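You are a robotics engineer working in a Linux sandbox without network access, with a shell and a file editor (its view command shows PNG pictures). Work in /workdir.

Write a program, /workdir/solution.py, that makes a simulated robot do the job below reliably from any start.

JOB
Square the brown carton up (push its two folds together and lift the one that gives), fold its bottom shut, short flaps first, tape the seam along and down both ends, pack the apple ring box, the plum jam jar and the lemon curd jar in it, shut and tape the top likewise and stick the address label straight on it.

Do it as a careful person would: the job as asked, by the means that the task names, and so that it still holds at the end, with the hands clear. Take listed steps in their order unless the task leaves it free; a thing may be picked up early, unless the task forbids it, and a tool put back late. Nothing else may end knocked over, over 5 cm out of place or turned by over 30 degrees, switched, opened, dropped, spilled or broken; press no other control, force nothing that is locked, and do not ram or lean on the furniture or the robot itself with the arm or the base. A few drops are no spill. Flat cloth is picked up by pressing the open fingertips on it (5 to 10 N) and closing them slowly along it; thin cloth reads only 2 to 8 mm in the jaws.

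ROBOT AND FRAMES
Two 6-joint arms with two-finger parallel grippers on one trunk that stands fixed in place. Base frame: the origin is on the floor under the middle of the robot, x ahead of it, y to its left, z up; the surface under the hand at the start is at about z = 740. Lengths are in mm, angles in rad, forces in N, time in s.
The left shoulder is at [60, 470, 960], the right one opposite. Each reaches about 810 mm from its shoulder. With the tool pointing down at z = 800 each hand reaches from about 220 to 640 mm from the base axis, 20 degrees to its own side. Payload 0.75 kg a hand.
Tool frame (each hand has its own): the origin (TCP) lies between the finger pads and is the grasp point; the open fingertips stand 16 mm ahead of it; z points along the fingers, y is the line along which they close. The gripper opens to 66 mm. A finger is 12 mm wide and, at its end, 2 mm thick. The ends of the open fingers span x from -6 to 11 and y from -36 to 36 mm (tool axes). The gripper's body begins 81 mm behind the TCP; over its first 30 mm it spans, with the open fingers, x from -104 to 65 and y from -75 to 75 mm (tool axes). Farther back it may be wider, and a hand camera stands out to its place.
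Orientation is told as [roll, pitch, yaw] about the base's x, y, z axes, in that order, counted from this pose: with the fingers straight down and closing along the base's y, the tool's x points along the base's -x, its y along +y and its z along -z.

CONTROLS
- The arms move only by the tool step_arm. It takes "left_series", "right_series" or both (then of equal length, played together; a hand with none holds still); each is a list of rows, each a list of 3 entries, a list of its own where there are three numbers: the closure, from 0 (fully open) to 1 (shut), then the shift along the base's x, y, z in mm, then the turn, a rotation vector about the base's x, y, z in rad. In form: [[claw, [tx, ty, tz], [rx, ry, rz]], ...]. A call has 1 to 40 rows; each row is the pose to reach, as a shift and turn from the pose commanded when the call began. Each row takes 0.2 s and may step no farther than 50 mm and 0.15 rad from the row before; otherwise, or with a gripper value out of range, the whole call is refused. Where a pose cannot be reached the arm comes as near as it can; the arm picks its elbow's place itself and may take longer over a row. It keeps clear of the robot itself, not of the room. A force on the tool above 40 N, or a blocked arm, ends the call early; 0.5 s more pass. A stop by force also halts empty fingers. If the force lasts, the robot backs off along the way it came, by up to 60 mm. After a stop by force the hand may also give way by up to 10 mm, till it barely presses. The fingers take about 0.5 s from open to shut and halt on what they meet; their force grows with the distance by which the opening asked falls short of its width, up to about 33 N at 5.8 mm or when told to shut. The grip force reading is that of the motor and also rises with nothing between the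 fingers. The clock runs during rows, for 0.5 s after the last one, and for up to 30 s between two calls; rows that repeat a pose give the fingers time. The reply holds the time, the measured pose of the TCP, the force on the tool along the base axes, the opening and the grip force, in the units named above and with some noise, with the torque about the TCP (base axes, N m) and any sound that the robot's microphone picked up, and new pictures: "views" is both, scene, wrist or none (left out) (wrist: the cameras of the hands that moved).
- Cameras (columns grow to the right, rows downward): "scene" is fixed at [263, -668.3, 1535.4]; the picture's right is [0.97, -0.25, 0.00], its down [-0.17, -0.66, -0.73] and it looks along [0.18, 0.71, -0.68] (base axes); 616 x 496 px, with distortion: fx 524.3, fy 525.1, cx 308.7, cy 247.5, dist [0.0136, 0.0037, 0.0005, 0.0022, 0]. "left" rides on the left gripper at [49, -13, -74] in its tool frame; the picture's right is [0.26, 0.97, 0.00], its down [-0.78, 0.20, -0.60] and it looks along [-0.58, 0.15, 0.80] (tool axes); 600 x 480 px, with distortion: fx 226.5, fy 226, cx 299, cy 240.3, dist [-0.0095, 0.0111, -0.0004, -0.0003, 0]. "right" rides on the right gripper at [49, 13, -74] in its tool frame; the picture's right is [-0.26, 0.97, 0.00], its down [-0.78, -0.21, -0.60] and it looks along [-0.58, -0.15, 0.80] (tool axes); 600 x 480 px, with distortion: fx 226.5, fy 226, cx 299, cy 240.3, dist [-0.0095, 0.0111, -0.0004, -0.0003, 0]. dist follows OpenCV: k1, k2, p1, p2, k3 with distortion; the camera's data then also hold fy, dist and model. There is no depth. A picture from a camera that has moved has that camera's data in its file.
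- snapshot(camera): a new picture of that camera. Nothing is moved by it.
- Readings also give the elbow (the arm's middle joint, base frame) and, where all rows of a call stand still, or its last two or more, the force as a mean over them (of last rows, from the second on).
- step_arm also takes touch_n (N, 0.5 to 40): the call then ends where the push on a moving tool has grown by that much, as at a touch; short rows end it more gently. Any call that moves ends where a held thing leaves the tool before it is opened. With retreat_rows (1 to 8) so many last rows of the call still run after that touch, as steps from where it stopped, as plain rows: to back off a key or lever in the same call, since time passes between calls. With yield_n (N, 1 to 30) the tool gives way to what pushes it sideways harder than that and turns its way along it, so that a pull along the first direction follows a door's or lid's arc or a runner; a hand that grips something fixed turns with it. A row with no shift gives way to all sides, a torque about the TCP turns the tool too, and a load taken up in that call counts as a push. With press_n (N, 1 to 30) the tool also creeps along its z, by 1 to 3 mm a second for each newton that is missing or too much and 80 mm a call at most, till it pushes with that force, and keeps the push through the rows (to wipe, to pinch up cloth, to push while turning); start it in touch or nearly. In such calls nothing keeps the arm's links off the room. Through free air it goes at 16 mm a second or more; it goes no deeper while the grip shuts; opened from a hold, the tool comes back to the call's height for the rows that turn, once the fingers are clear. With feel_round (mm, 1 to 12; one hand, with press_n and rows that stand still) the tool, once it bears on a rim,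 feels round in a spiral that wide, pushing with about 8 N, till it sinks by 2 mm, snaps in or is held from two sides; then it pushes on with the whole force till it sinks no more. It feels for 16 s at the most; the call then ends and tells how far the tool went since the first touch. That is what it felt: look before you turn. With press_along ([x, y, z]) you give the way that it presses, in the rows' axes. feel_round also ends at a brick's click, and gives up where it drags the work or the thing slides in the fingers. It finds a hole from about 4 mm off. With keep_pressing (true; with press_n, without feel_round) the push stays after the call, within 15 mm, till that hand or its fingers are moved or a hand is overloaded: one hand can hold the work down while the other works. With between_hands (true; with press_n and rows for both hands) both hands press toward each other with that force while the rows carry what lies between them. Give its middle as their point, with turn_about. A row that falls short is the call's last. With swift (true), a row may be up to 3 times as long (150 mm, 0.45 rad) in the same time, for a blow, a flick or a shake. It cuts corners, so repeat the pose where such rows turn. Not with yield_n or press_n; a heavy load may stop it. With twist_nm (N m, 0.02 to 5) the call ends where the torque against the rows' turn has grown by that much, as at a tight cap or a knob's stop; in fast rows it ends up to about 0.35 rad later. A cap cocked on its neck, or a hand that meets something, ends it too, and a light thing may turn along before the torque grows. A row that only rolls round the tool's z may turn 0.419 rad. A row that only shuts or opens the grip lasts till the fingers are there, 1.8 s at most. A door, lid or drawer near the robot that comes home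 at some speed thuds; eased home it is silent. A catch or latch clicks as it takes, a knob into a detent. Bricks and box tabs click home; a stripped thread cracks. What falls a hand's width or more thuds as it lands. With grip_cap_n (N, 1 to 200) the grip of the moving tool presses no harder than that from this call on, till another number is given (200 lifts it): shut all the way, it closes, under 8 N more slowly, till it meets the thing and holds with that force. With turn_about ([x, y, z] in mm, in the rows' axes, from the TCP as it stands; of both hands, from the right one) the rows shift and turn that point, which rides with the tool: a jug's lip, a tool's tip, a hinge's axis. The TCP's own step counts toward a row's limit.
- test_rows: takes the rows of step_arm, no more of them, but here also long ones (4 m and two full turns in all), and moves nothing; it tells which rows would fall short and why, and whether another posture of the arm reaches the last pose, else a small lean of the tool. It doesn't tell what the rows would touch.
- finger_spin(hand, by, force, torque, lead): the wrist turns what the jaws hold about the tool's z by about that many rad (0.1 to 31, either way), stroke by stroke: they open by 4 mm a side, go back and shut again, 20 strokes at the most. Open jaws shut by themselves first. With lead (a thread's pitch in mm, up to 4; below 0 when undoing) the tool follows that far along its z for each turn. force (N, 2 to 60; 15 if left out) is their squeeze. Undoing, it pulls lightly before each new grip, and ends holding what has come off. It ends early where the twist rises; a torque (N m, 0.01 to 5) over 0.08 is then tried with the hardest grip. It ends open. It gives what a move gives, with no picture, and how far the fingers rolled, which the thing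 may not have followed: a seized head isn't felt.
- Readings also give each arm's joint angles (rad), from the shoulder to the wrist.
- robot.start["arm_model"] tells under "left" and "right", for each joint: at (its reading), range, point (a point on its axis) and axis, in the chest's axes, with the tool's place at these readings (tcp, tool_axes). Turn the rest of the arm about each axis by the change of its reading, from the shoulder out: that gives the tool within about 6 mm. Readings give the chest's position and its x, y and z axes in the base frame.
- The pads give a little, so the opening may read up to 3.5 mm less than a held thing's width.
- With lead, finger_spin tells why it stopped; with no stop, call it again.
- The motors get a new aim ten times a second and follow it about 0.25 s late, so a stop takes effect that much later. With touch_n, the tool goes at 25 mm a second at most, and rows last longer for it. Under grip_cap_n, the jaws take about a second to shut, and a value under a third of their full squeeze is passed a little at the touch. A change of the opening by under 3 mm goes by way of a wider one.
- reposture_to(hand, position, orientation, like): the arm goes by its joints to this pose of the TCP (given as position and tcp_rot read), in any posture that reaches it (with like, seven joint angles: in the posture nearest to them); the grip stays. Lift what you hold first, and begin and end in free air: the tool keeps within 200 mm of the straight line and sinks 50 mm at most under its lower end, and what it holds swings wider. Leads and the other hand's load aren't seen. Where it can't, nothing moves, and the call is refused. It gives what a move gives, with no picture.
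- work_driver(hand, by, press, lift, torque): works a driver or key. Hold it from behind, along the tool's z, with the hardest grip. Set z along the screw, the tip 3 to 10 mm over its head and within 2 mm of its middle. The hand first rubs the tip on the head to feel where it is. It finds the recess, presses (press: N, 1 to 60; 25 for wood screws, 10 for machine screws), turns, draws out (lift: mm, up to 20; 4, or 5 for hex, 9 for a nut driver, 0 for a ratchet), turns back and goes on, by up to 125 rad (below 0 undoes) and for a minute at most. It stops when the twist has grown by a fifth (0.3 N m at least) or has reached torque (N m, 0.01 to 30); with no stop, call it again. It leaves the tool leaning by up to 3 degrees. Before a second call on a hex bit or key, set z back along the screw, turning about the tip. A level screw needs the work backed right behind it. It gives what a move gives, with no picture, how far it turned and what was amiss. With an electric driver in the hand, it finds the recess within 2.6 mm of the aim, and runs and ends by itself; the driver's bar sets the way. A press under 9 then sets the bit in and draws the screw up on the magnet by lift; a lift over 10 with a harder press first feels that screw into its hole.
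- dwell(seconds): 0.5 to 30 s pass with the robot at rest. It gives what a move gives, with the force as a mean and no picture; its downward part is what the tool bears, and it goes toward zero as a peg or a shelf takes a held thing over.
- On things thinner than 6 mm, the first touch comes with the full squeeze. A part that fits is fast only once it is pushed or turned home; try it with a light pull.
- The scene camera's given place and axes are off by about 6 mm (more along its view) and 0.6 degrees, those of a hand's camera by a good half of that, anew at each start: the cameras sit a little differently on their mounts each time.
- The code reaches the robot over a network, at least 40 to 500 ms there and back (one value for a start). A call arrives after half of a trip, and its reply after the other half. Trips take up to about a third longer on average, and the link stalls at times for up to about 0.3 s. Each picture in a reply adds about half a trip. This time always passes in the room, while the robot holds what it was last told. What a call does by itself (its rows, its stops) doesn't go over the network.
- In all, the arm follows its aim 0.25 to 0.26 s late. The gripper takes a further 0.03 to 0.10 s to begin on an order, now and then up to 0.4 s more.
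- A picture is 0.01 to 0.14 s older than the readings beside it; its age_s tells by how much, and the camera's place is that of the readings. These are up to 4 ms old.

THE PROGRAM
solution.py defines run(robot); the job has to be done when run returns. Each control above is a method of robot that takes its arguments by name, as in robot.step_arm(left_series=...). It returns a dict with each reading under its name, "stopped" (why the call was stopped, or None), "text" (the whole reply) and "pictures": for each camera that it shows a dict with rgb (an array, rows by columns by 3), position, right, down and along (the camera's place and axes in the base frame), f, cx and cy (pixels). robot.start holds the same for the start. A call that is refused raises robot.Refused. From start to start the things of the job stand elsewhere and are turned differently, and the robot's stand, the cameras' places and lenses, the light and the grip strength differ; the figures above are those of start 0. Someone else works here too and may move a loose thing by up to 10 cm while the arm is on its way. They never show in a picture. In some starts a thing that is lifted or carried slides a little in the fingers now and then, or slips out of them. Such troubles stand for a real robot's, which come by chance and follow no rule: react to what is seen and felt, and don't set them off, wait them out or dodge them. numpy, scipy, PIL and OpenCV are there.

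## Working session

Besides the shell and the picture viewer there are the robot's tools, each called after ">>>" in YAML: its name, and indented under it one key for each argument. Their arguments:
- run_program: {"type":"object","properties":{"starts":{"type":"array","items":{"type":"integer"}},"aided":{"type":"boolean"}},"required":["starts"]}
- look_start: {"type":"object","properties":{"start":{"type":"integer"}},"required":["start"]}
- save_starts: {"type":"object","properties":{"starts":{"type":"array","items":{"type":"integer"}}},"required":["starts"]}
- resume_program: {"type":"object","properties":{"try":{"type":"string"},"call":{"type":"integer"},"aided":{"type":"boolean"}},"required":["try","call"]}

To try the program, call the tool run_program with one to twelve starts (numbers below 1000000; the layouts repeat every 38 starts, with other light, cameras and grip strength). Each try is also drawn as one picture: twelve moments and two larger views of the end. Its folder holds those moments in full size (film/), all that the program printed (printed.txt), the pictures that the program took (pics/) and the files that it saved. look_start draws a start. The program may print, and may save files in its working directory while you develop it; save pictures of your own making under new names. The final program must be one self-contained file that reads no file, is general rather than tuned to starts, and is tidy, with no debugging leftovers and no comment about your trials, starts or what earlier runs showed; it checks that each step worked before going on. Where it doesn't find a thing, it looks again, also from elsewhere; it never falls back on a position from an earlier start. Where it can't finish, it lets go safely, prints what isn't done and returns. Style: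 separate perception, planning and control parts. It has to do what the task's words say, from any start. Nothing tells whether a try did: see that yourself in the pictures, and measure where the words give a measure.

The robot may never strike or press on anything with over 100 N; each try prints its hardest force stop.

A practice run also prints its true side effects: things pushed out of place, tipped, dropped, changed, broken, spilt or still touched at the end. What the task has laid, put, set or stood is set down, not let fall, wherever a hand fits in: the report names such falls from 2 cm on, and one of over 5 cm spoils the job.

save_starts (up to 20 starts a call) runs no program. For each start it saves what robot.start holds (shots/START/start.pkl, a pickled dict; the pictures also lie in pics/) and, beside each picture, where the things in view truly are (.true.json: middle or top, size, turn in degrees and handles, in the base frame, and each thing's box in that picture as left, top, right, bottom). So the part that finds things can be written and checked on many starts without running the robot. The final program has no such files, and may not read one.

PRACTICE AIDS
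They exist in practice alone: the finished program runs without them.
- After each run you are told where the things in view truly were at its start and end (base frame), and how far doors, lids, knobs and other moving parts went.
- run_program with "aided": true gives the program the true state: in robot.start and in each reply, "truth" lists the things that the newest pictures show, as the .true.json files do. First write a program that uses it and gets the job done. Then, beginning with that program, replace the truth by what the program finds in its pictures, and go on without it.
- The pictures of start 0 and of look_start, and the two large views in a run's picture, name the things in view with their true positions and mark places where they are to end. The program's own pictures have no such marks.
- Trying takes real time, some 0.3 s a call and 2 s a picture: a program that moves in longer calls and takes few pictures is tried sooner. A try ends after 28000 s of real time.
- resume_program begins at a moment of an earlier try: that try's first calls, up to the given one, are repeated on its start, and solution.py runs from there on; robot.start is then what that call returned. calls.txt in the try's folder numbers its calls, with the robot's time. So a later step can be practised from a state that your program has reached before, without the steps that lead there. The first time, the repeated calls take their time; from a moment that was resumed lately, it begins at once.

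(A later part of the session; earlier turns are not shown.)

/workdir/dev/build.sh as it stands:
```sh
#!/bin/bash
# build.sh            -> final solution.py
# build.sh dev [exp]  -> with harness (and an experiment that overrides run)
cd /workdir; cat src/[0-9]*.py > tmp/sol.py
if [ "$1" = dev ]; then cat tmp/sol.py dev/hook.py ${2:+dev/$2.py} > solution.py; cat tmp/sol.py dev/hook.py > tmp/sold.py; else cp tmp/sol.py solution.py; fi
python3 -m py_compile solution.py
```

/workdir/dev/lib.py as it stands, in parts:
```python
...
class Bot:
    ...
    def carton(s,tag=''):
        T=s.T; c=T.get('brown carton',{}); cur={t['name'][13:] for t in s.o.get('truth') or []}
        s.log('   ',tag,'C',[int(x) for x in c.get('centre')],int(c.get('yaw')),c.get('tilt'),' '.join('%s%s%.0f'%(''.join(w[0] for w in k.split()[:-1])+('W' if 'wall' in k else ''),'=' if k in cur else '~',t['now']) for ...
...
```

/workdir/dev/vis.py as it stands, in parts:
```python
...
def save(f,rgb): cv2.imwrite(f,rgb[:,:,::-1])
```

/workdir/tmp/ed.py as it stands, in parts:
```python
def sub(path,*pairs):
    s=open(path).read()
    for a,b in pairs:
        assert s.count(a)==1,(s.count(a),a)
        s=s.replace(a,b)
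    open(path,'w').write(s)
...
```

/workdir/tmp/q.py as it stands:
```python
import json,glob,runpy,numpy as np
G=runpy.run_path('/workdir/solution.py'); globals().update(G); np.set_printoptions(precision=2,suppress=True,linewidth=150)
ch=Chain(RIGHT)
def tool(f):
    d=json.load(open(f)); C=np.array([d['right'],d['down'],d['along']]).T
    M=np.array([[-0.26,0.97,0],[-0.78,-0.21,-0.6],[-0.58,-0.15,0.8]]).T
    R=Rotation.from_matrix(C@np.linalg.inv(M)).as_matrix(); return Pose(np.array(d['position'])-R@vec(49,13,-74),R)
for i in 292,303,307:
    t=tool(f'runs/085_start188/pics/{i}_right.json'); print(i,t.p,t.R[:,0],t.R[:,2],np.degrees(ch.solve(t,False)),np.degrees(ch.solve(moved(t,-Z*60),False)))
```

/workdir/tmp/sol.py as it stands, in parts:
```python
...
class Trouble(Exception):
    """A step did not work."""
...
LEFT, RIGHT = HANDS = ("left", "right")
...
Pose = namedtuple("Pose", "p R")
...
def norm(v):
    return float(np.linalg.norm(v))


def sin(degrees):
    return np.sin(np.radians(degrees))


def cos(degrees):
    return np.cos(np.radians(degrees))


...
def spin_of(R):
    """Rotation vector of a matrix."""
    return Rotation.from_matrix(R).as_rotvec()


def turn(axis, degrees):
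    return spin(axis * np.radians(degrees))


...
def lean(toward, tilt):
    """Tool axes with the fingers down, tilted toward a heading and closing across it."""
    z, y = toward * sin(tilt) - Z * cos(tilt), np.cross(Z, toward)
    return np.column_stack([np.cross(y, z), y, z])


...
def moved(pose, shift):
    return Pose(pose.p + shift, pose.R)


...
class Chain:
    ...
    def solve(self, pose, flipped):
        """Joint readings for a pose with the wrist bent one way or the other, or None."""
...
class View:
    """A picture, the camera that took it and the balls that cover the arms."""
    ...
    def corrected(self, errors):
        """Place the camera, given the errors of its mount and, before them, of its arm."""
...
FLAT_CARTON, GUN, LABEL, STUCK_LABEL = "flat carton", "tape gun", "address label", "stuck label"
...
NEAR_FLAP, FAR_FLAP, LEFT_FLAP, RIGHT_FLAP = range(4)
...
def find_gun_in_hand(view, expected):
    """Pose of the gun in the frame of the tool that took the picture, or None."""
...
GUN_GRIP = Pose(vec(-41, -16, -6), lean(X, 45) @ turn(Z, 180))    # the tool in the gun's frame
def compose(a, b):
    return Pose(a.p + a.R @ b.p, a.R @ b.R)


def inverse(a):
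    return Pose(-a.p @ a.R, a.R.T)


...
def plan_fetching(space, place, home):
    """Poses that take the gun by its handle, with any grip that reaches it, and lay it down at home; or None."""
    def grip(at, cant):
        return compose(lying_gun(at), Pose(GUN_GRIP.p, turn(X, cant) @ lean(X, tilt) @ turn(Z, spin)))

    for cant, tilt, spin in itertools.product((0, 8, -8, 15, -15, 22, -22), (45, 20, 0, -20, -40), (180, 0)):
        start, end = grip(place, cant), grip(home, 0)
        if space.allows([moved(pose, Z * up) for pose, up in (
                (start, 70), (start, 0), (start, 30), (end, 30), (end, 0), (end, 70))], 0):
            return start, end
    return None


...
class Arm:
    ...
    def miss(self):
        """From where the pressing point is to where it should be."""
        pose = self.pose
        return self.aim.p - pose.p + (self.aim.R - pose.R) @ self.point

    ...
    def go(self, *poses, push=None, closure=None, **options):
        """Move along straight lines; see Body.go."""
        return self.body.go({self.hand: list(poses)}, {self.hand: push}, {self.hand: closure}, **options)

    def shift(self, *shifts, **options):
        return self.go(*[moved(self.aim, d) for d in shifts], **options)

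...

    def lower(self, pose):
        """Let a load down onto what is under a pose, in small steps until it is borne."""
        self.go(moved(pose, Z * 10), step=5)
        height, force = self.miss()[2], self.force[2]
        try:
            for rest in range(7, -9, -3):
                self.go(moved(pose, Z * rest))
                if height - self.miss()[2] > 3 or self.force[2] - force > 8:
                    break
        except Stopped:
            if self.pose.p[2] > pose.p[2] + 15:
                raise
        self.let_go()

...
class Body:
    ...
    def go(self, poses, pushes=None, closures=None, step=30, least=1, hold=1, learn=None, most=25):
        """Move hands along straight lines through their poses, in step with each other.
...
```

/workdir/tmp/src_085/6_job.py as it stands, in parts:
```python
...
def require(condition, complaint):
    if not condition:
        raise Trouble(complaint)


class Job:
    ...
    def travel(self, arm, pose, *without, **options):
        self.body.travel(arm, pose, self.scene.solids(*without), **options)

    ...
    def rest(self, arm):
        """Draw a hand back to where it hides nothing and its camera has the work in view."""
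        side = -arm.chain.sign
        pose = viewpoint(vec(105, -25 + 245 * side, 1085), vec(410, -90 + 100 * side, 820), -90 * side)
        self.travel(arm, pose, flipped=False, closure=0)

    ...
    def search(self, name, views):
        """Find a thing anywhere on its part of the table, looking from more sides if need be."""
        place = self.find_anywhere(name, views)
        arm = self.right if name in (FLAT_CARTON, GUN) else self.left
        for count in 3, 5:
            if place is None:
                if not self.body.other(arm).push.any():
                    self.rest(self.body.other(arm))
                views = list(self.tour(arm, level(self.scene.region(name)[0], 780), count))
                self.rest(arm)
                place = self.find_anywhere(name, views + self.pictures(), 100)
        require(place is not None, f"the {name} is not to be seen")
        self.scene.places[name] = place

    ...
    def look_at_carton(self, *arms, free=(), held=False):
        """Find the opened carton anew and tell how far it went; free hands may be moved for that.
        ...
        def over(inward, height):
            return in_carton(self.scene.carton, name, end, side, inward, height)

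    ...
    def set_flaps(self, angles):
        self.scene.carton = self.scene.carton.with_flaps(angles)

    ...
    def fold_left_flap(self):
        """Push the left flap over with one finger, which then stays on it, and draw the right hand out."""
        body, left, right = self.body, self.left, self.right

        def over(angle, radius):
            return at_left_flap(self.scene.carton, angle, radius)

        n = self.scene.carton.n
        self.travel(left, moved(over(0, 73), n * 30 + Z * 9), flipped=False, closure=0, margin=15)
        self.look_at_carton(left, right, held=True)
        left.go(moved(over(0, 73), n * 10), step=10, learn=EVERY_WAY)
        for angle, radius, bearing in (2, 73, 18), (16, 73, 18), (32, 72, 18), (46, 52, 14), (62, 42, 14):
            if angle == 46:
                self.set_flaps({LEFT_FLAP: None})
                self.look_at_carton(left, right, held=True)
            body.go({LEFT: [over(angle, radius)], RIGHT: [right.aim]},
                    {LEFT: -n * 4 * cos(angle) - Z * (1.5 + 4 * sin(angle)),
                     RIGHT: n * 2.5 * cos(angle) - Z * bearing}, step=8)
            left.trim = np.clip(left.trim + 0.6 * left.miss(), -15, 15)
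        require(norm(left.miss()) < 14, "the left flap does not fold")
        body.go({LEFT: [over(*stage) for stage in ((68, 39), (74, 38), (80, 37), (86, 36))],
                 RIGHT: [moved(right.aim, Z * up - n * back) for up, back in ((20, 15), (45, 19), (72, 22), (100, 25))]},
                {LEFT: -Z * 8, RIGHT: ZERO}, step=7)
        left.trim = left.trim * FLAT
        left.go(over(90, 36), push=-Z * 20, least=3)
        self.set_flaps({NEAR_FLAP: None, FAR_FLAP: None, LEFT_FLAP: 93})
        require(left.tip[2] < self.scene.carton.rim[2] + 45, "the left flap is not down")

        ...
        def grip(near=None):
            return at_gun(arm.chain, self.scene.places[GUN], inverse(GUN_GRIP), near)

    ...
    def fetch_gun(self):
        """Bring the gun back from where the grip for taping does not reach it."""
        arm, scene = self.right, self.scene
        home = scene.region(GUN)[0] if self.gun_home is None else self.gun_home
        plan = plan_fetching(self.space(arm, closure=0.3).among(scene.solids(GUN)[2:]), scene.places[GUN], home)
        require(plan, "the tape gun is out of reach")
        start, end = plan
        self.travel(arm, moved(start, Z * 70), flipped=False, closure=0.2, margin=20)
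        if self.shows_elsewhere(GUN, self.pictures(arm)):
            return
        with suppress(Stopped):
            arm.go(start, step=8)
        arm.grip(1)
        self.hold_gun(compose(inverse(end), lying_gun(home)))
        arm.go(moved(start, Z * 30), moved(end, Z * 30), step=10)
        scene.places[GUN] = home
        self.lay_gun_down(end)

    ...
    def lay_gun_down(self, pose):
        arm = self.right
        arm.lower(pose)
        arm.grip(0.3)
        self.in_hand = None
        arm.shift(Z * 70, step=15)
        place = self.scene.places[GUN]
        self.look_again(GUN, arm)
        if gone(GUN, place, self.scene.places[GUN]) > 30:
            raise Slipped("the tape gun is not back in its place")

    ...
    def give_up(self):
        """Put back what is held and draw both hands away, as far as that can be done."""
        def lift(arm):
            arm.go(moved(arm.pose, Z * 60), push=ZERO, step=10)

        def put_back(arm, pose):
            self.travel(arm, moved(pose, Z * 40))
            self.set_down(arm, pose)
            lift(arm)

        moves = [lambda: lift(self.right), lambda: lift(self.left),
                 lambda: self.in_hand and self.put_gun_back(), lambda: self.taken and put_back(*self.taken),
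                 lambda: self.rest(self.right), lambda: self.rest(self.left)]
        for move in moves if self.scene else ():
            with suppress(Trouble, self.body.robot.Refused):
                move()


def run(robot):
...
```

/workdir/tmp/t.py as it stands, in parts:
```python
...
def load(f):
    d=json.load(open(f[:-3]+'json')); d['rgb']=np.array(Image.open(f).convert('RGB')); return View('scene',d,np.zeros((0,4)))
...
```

```bash
cd /workdir && grep -n "^class View" -A32 src/1_view.py; grep -n "def find_gun_in_hand" -A26 src/*.py | cut -d- -f3-; grep -h "find.*tape gun" runs/08[34]_start188/log.txt | head -2; python3 - <<'EOF'
from PIL import Image
a=[Image.open(f'/workdir/runs/085_start188/pics/{n}.png').convert('RGB') for n in('292_right','307_right')]
o=Image.new('RGB',(1200,480)); o.paste(a[0],(0,0)); o.paste(a[1],(600,0)); o.save('/workdir/tmp/b.png')
EOF
grep -n "^def trace" -A14 src/*.py | cut -d- -f3-
```

```text
11:class View:
12-    """A picture, the camera that took it and the balls that cover the arms."""
13-
14-    def __init__(self, name, picture, blockers, arm=None):
15-        self.name, self.rgb, self.blockers = name, np.asarray(picture["rgb"]), blockers
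16-        self.K = np.array([[picture["f"], 0, picture["cx"]],
17-                           [0, picture.get("fy", picture["f"]), picture["cy"]], [0, 0, 1]])
18-        self.distortion = np.array(picture.get("dist", np.zeros(5)), float)
19-        u, _, vt = np.linalg.svd(np.column_stack([picture[k] for k in ("right", "down", "along")]))
20-        self.p, self.R = self.given = Pose(np.array(picture["position"], float), u @ vt)
21-        if arm:
22-            p, R = arm.read_pose
23-            self.q, self.given = arm.q, Pose((self.p - p) @ R, R.T @ self.R)
24-
25-    def corrected(self, errors):
26-        """Place the camera, given the errors of its mount and, before them, of its arm."""
27-        p, R = self.given.p + errors[-6:-3], spin(errors[-3:]) @ self.given.R
28-        if self.name in HANDS:
29-            self.tool = Chain(self.name, errors[:6], errors[6:9]).pose(self.q)
30-            p, R = self.tool.p + self.tool.R @ p, self.tool.R @ R
31-        self.p, self.R = p, R
32-        return self
33-
34-    def project(self, points):
35-        local = (points - self.p) @ self.R
36-        depth = np.maximum(local[..., 2], 1e-3)
37-        x, y = local[..., 0] / depth, local[..., 1] / depth
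38-        r2 = np.minimum(x * x + y * y, 4)
39-        k1, k2, p1, p2, k3 = self.distortion
40-        gain = 1 + r2 * (k1 + r2 * (k2 + r2 * k3))
41-        u = x * gain + 2 * p1 * x * y + p2 * (r2 + 2 * x * x)
42-        v = y * gain + 2 * p2 * x * y + p1 * (r2 + 2 * y * y)
43-        return np.stack([self.K[0, 0] * u + self.K[0, 2], self.K[1, 1] * v + self.K[1, 2]], axis=-1)
src/2_things.py:346:def find_gun_in_hand(view, expected):
    """Pose of the gun in the frame of the tool that took the picture, or None."""
    def pose(x):
        R = spin(np.radians(x[3:]))
        return Pose(R @ expected.p + x[:3], R @ expected.R)

    def model(x):
        gun = compose(view.tool, pose(x))
        return placed(gun_outline((view.p - gun.p) @ gun.R), *gun), ()

    def slipped():
        """The places between the fingers at which the most edges show."""
        places = [vec(x, 0, z, 0, droop, 0) for x, z, droop in
                  itertools.product(range(-30, 31, 6), range(-30, 31, 6), range(-24, 25, 8))]
        yield from sorted(places, key=lambda x: -np.mean(sample(edges, view.project(model(x)[0][:, :3]))))[:10]

    edges = np.linalg.norm(np.gradient(cv2.GaussianBlur(shades(view.rgb), (0, 0), 1), axis=(0, 1)), axis=(0, 3))
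    edges = cv2.GaussianBlur(np.minimum(edges, 0.06), (0, 0), 4)
    view.blockers, best = (), Fit(None, 0.7, 0)
    for start in itertools.chain([np.zeros(6)], slipped()):
        found = fit([view], model, start, vec(6, 1.5, 6, 3, 8, 3), (12, 8, 4, 2, 1.5))
        best = found if found.share > best.share and found.count > 70 else best
        if best.share > 0.85:
            break
    return pose(best.x) if best.count else None
src/3_route.py:70:def trace(chain, poses, flipped, step=25):
    """Postures along straight lines through poses, or None if the arm cannot follow them."""
    line = poses[:1]
    for a, b in zip(poses, poses[1:]):
        count = 1 + int(max(norm(b.p - a.p), 150 * norm(spin_of(b.R @ a.R.T))) / step)
        line += [between(a, b, (i + 1) / count) for i in range(count)]
    postures = []
    for pose in line:
        q = chain.solve(pose, flipped)
        if (chain.room(q) < 0.05 or abs(q[4]) < STRAIGHT_WRIST
                or (postures and np.abs(q - postures[-1]).max() > 1)):
            return None
        postures.append(q)
    return np.array(postures)
```

View /workdir/tmp/b.png

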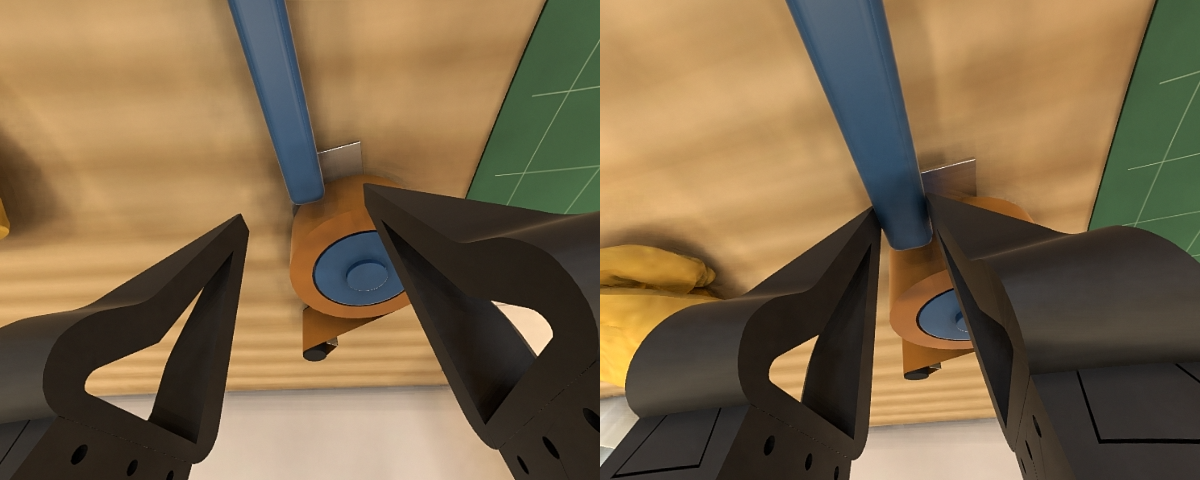

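```bash
cd /workdir && cat >> tmp/q.py <<'EOF'
from types import SimpleNamespace as NS
from PIL import Image
ims=[]
for i in 303,307:
    f=f'runs/085_start188/pics/{i}_right'; d=json.load(open(f+'.json')); d['rgb']=np.array(Image.open(f+'.png').convert('RGB')); t=tool(f+'.json')
    v=View(RIGHT,d,(),NS(read_pose=t,q=ch.solve(t,False))).corrected(np.zeros(15))
    exp=inverse(Pose(GUN_GRIP.p,lean(X,0)))
    for dr in 0,20,-20:
        e=Pose(turn(Y,dr)@exp.p,turn(Y,dr)@exp.R); x=find_gun_in_hand(v,e)
        if x:
            g=compose(v.tool,x); print(i,dr,'tool in gun',inverse(x).p,'rot',np.degrees(spin_of(x.R@exp.R.T)),'gun',g.p,g.R[:,0],g.R[:,2])
        else: print(i,dr,None)
EOF
python3 tmp/q.py | tail -6; W=170 tmp/L 084_start192 '> fetch_gun' | head -60 | grep -v "^ *<\|^ *>" | sed 's/l\[.*r\[/r[/' | head -40; grep -h "find.*tape gun" runs/0{77,81,83,84}_*/log.txt | sed 's/.*true//' | awk '{print $1,$2,$3}' | sort -u | tr -d '[' | sort -n | tail -8 | tr '\n' ';'
```

```text
303 0 None
303 20 None
303 -20 None
307 0 None
307 20 None
307 -20 None
 find #43 tape gun [526 -548 12] err [ 7.7 -4.1 -0.1] true [518 -544 12 769 0]
 #44 fetch_gun:2376 r[493 -568 748] m[2 -1 1] F[-0 1 3] g47
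 #45 fetch_gun:2377 r[494 -569 748] m[1 -1 1] F[-2 0 3] g22
 #46 fetch_gun:2379 r[649 -510 782] m[-0 2 -4] F[-10 2 -2] g22
 #47 lower:1469 r[649 -508 762] m[-0 1 -5] F[-8 1 -1] g22
 #48 lower:1473 r[648 -508 759] m[0 0 -5] F[-4 1 -0] g22
 #49 lower:1473 r[647 -508 755] m[1 -0 -4] F[-8 1 1] g22
 #50 lower:1473 r[647 -508 752] m[1 0 -4] F[-8 2 1] g22
 #51 lower:1473 r[648 -508 749] m[1 0 -4] F[-10 1 1] g22
 #52 lower:1473 r[650 -508 748] m[-1 -0 -6] F[4 -2 3] g22
 #53 lower:1473 r[650 -508 748] m[-1 -0 -9] F[-6 0 5] g22
 #54 lay_gun_do:2431 r[652 -508 745] m[-3 -0 -5] F[-1 -1 1] g46
 #55 lay_gun_do:2433 r[646 -508 807] m[2 0 3] F[1 -0 -3] g46
 find #57 tape gun [643 -470 79] err [ 7.7 -1.2  0.7] true [635 -469 78 769 0]
 find #60 tape gun [641 -472 79] err [ 5.8 -2.7  0.6] true [635 -469 78 769 0]
 #61 fetch_gun:2376 r[657 -504 756] m[-2 1 -4] F[-7 2 3] g46
 #62 fetch_gun:2377 r[658 -504 757] m[-3 1 -4] F[-4 1 5] g26
 #63 fetch_gun:2379 r[501 -563 782] m[-1 -9 -1] F[3 -2 -5] g22
 #64 lower:1469 r[502 -566 764] m[-1 -4 -4] F[-3 1 1] g22
 #65 lower:1473 r[502 -566 761] m[-1 -4 -4] F[-4 1 2] g22
 #66 lower:1473 r[502 -567 759] m[-1 -4 -5] F[-3 2 3] g22
 #67 lower:1473 r[504 -567 757] m[-3 -1 -8] F[-2 1 3] g22
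 #68 lay_gun_do:2431 r[502 -567 754] m[-2 -1 -1] F[-2 0 2] g46
 #69 lay_gun_do:2433 r[499 -568 822] m[1 0 1] F[3 -3 -3] g46
 find #71 tape gun [529 -545 14] err [ 6.  -3.9  0.6] true [523 -541 13 769 0]
 find #74 tape gun False err False true [523 -541 13 769 0]
 find #74 tape gun False err False true [523 -541 13 769 0]
 find #84 tape gun [530 -542 13] err [ 6.9 -1.  -0.4] true [523 -541 13 769 0]
 find #87 tape gun [526 -545 13] err [ 3.2 -3.5  0.4] true [523 -541 13 769 0]
 #88 fetch_gun:2376 r[498 -564 748] m[1 -1 0] F[-1 -1 3] g46
 #89 fetch_gun:2377 r[498 -565 748] m[0 0 0] F[-0 -1 4] g22
 #90 fetch_gun:2379 r[543 -462 780] m[-0 1 -2] F[-8 -2 -2] g22
 #91 lower:1469 r[548 -462 777] m[-4 1 -17] F[-8 0 22] g22
 #92 lower:1473 r[549 -462 777] m[-5 1 -20] F[-12 -0 25] g22
 #93 lower:1473 r[550 -462 776] m[-7 1 -21] F[-11 -0 26] g22
 #94 lay_gun_do:2431 r[546 -461 755] m[-2 -0 -2] F[-0 -0 2] g46
 #95 lay_gun_do:2433 r[543 -460 820] m[1 -1 2] F[1 -0 -3] g46
 find #97 tape gun [549 -495 -120] err [ 4.2 -2.8  0.1] true [545 -492 -120 769 0]
 find #100 tape gun [549 -495 -120] err [ 4.2 -3.3 -0.2] true [545 -492 -120 769 0]
 #101 fetch_gun:2376 r[552 -455 749] m[1 -2 -1] F[-2 -1 1] g46
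544 -482 4;545 -492 -120;545 -595 6;546 -595 6;547 -485 4;549 -595 7;554 -598 8;635 -469 78;grep: runs/083_*/log.txt: No such file or directory
```

```bash
cd /workdir/tmp && python3 - <<'EOF'
from ed import *
sub(J,('''        n = self.scene.carton.n
        self.travel(left, moved(over(0, 73), n * 30 + Z * 9)''','''        def press(angle, radius, bearing, aside=0):
            body.go({LEFT: [moved(over(angle, radius), n * aside)], RIGHT: [right.aim]},
                    {LEFT: -n * 4 * cos(angle) - Z * (1.5 + 4 * sin(angle)),
                     RIGHT: n * 2.5 * cos(angle) - Z * bearing}, step=8)
            left.trim = np.clip(left.trim + 0.6 * left.miss(), -15, 15)

        n = self.scene.carton.n
        self.travel(left, moved(over(0, 73), n * 30 + Z * 9)'''),
('''        for angle, radius, bearing in (2, 73, 18), (16, 73, 18), (32, 72, 18), (46, 52, 14), (62, 42, 14):
            if angle == 46:
                self.set_flaps({LEFT_FLAP: None})
                self.look_at_carton(left, right, held=True)
            body.go({LEFT: [over(angle, radius)], RIGHT: [right.aim]},
                    {LEFT: -n * 4 * cos(angle) - Z * (1.5 + 4 * sin(angle)),
                     RIGHT: n * 2.5 * cos(angle) - Z * bearing}, step=8)
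            left.trim = np.clip(left.trim + 0.6 * left.miss(), -15, 15)
        require(norm(left.miss()) < 14, "the left flap does not fold")
''','''        press(2, 73, 18)
        press(16, 73, 18)
        self.set_flaps({LEFT_FLAP: None})
        trim = left.trim
        for aside in 0, 6, 12:    # the lower finger has to pass outside the rim
            left.trim = trim
            press(28, 71, 18, aside)
            self.look_at_carton(left, right, held=True)
            press(42, 49, 14, aside)
            press(62, 42, 14, aside / 2)
            if norm(left.miss()) < 14:
                break
        else:
            raise Trouble("the left flap does not fold")
'''),
('''"""Bring the gun back from where the grip for taping does not reach it."""''','''"""Drag the gun back by its handle from where the grip for taping does not reach it."""'''),
('''        arm.go(moved(start, Z * 30), moved(end, Z * 30), step=10)
        scene.places[GUN] = home''','''        arm.go(moved(start, Z * 12), moved(end, Z * 12), step=10)
        scene.places[GUN] = home'''),
('''        arm = self.right
        arm.lower(pose)
        arm.grip(0.3)
''','''        arm = self.right
        arm.lower(pose, 35)
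        with suppress(Stopped):
            arm.grip(0.3)
'''),
('''        arm.shift(Z * 70, step=15)
        place = self''','''        arm.shift(Z * 70, step=15)
        place = self'''),
('''        moves = [lambda: lift(self.right), lambda: lift(self.left),''','''        def withdraw(arm):
            if not len(arm.held):
                self.rest(arm)

        moves = [lambda: lift(self.right), lambda: lift(self.left),'''),
('''                 lambda: self.rest(self.right), lambda: self.rest(self.left)]''','''                 lambda: withdraw(self.right), lambda: withdraw(self.left)]'''))
sub(J,('''        arm.lower(pose, 35)
        with suppress(Stopped):
            arm.grip(0.3)
''','''        arm.lower(pose, 35)
        arm.grip(0.3)
'''))
sub(C,('''    def lower(self, pose):
        """Let a load down onto what is under a pose, in small steps until it is borne."""
        self.go(moved(pose, Z * 10), step=5)
        height, force = self.miss()[2], self.force[2]
        try:
''','''    def lower(self, pose, droop=15):
        """Let a load, which may hang lower by its droop, down to a pose in small steps until it is borne."""
        try:
            self.go(moved(pose, Z * 10), step=5)
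            height, force = self.miss()[2], self.force[2]
'''),('pose.p[2] + 15:','pose.p[2] + droop:'))
sub(P,('(start, 30), (end, 30), (end, 0)','(start, 12), (end, 12), (end, 0)'))
EOF
cd /workdir; diff -r tmp/src_085 src | grep -c '^[<>]'; sed -n 165,262p src/6_job.py; dev/build.sh dev x3; (time N=1 timeout 100 python3 dev/sim2.py 35 | W=300 sh tmp/fs2.sh) 2>&1 | tail -12
```

```text
53

    # ---- moving the goods ---------------------------------------------------

    def spaces(self, closure=0):
        return {arm.hand: self.space(arm, closure=closure) for arm in (self.left, self.right)}

    def reach_for(self, arm, name, toward, hold):
        """Bring the open hand just over one of the goods: the pose that grips it, or None if it has moved."""
        places = self.scene.places
        self.rest(self.body.other(arm))
        self.travel(arm, moved(grasp(name, places[name], toward, hold), Z * 70), flipped=False, closure=0, margin=20)
        if self.look_again(name, arm) > 12:
            return None
        if name == APPLES:
            toward += wrapped(places[name][2] - toward, 180)
        pose = grasp(name, places[name], toward, hold)
        arm.go(moved(pose, Z * (30 + 0.5 * abs(hold.cant))), step=14)
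        arm.settle(1)
        if self.shows_elsewhere(name, self.pictures(arm), 50):
            arm.shift(Z * 40)
            return None
        return pose

    def transfer(self, arm, name, toward, hold, bring):
        """Take one of the goods and set it down at the pose over which it is brought; False if that failed."""
        pose = self.reach_for(arm, name, toward, hold)
        if pose is None:
            return False
        place = self.scene.places.pop(name)
        thing = solid(name, place)
        balls = [[*(thing.centre + thing.R[:, 0] * s - pose.p) @ pose.R, 44]
                 for s in ([-32, 0, 32] if name == APPLES else [0])]
        try:
            with suppress(Stopped):
                arm.go(pose, step=6)
                arm.grip(1)
            if not 40 < arm.gap < (63 if name == APPLES else 56):
                raise Slipped(f"the {name} is not between the fingers")
            arm.carry(0.15, (thing.centre - pose.p) @ pose.R, balls, ZERO)
            self.taken = arm, pose
            with suppress(Stopped):
                arm.go(moved(pose, Z * 30), step=8)
            self.set_down(arm, bring())
            return True
        except Slipped:
            self.taken = None
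            with suppress(Stopped):
                arm.grip(0)
                arm.shift(Z * 40)
            if not (self.scene.carton and self.scene.carton.is_under(arm.pose.p)):
                self.scene.places[name] = place
                self.look_again(name, arm)
            return False

    def set_down(self, arm, pose):
        """Let a thing down and open the hand; if it has slid in the fingers, it may land early."""
        self.taken = None
        arm.let_go()
        with suppress(Stopped):
            arm.go(pose, step=4)
        arm.grip(0, hold=2, least=4)

    def carry(self, arm, pose, height):
        """Carry what is held to a pose, in straight lines by way of a height if that can be done."""
        space = self.space(arm)
        for extra, drawn_in in itertools.product((0, 50), (0, 40, 80)):
            way = [Pose(level(p + unit(FLAT * (arm.chain.shoulder - p)) * drawn_in, height + extra), R)
                   for p, R in (arm.aim, pose)]
            if space.allows([arm.aim, *way, pose], -30) and space.allows(way, 8):
                with suppress(Unreachable):
                    return arm.go(*way, pose, step=20)
        return self.travel(arm, pose, flipped=False, margin=15)

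    def carry_low(self, arm, pose):
        """Carry what is held just above the table, so that it cannot fall far, or else over the other things."""
        way = low_way(self.scene, self.space(arm), arm.aim, pose)
        if way:
            with suppress(Unreachable):
                return arm.go(*way, step=16)
        return self.carry(arm, pose, 905)

    def move(self, plan):
        """Move one of the goods on the table, unless it is not where the plan takes it to be."""
        def bring():
            self.carry_low(arm, moved(pose, Z * 30))
            arm.settle(1.5, 1)
            return pose

        name, arm = plan.name, self.body.arms[plan.hand]
        on_mat = (np.abs(plan.place - self.scene.mat)[:2] < MAT_HALF + 10).all()
        pose = moved(grasp(name, plan.place, plan.end_heading, plan.hold._replace(cant=0)), Z * 2 * on_mat)
        if self.transfer(arm, name, plan.start_heading, plan.hold, bring):
            arm.shift(Z * 70, step=12)
            self.scene.places[name] = plan.place
            self.look_again(name, arm)

    def pack_goods(self):
        """Pack with the right hand; the left one brings what is beyond its reach."""
low True low True low True 35 ok t=1118 c16 r-plat:-4@travel l-lemon:-2@leave_walls flat[482 -177 -83]>[380 -154 -83] lemo[453 112 10]>[327 54 0]l0 plum[412 213 -84]>[327 54 0]l0 appl[656 109 -88]>[327 66 -90]l12

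real	0m17.290s
user	0m17.306s
sys	0m0.159s
```

```bash
cd /workdir && python3 - <<'EOF'
from PIL import Image
import glob,json,numpy as np
S=[187,195,196,198,199,200,201,202,203]
o=Image.new('RGB',(1500,1260))
for i,s in enumerate(S):
    f=sorted(glob.glob(f'runs/085_start{s}/pics/*_scene.png'),key=lambda x:int(x.split('/')[-1].split('_')[0]))[-1]; d=json.load(open(f[:-3]+'json'))
    p=np.array([432,-55,810])-d['position']; z=p@d['along']; u=d['cx']+d['f']*(p@d['right'])/z; v=d['cy']+d['f']*(p@d['down'])/z; r=d['f']*170/z
    o.paste(Image.open(f).convert('RGB').crop((int(u-r),int(v-.84*r),int(u+r),int(v+.84*r))).resize((500,420),Image.LANCZOS),(i%3*500,i//3*420))
o.save('tmp/a.png')
EOF
```

```text
(no output)
```

View /workdir/tmp/a.png

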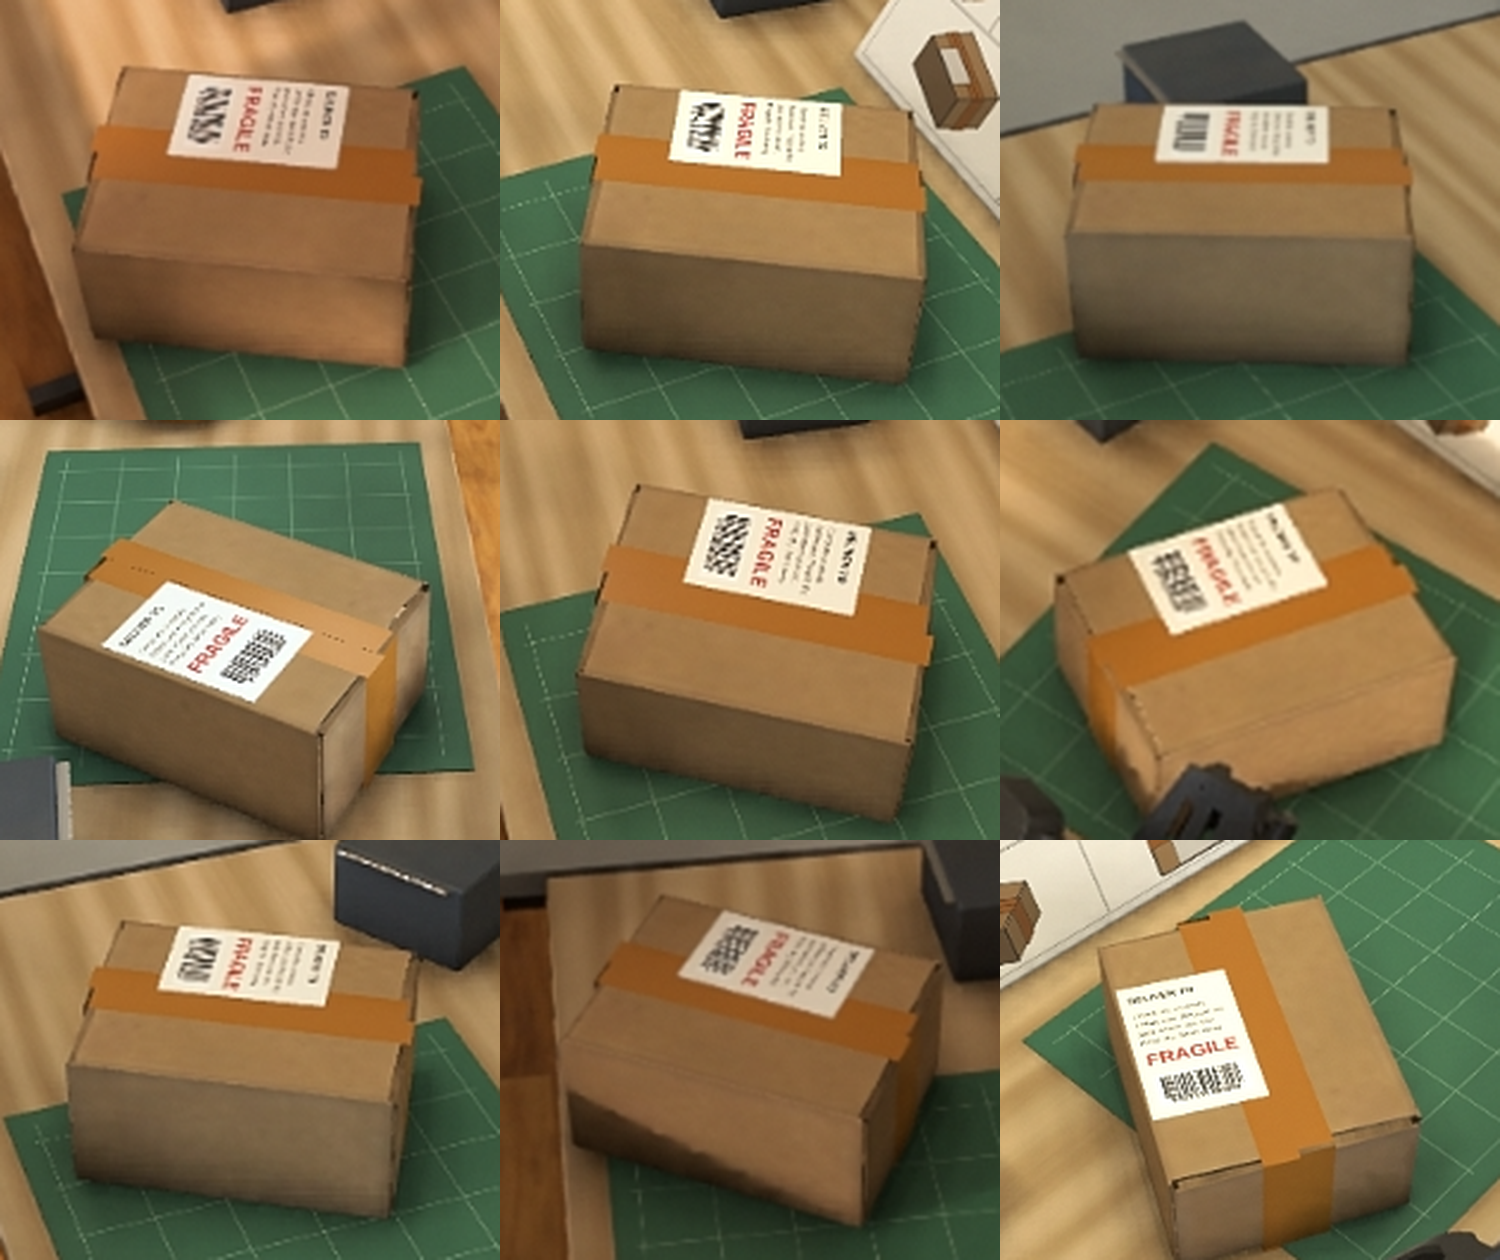

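```bash
cd /workdir && grep -n "\.lower(" src/*.py; cd tmp && python3 - <<'EOF'
from ed import *
import subprocess
if subprocess.run("grep -c '\\.lower(' ../src/6_job.py",shell=True,capture_output=True,text=True).stdout.strip()=='1':
    sub(C,('def lower(self, pose, droop=15):','def lower(self, pose, droop):')); sub(J,('arm.lower(pose, 35)','arm.lower(pose, droop=35)'))
EOF
cd ..; dev/build.sh; python3 -c "import runpy;runpy.run_path('solution.py')['run']"; grep -c "truth\|open(\|pickle" solution.py; grep -n "lower(" solution.py; rm -rf tmp/src_087; cp -r src tmp/src_087; cp solution.py tmp/solution_087.py
```

```text
src/6_job.py:773:        arm.lower(pose, 35)
0
1469:    def lower(self, pose, droop):
2445:        arm.lower(pose, droop=35)
```

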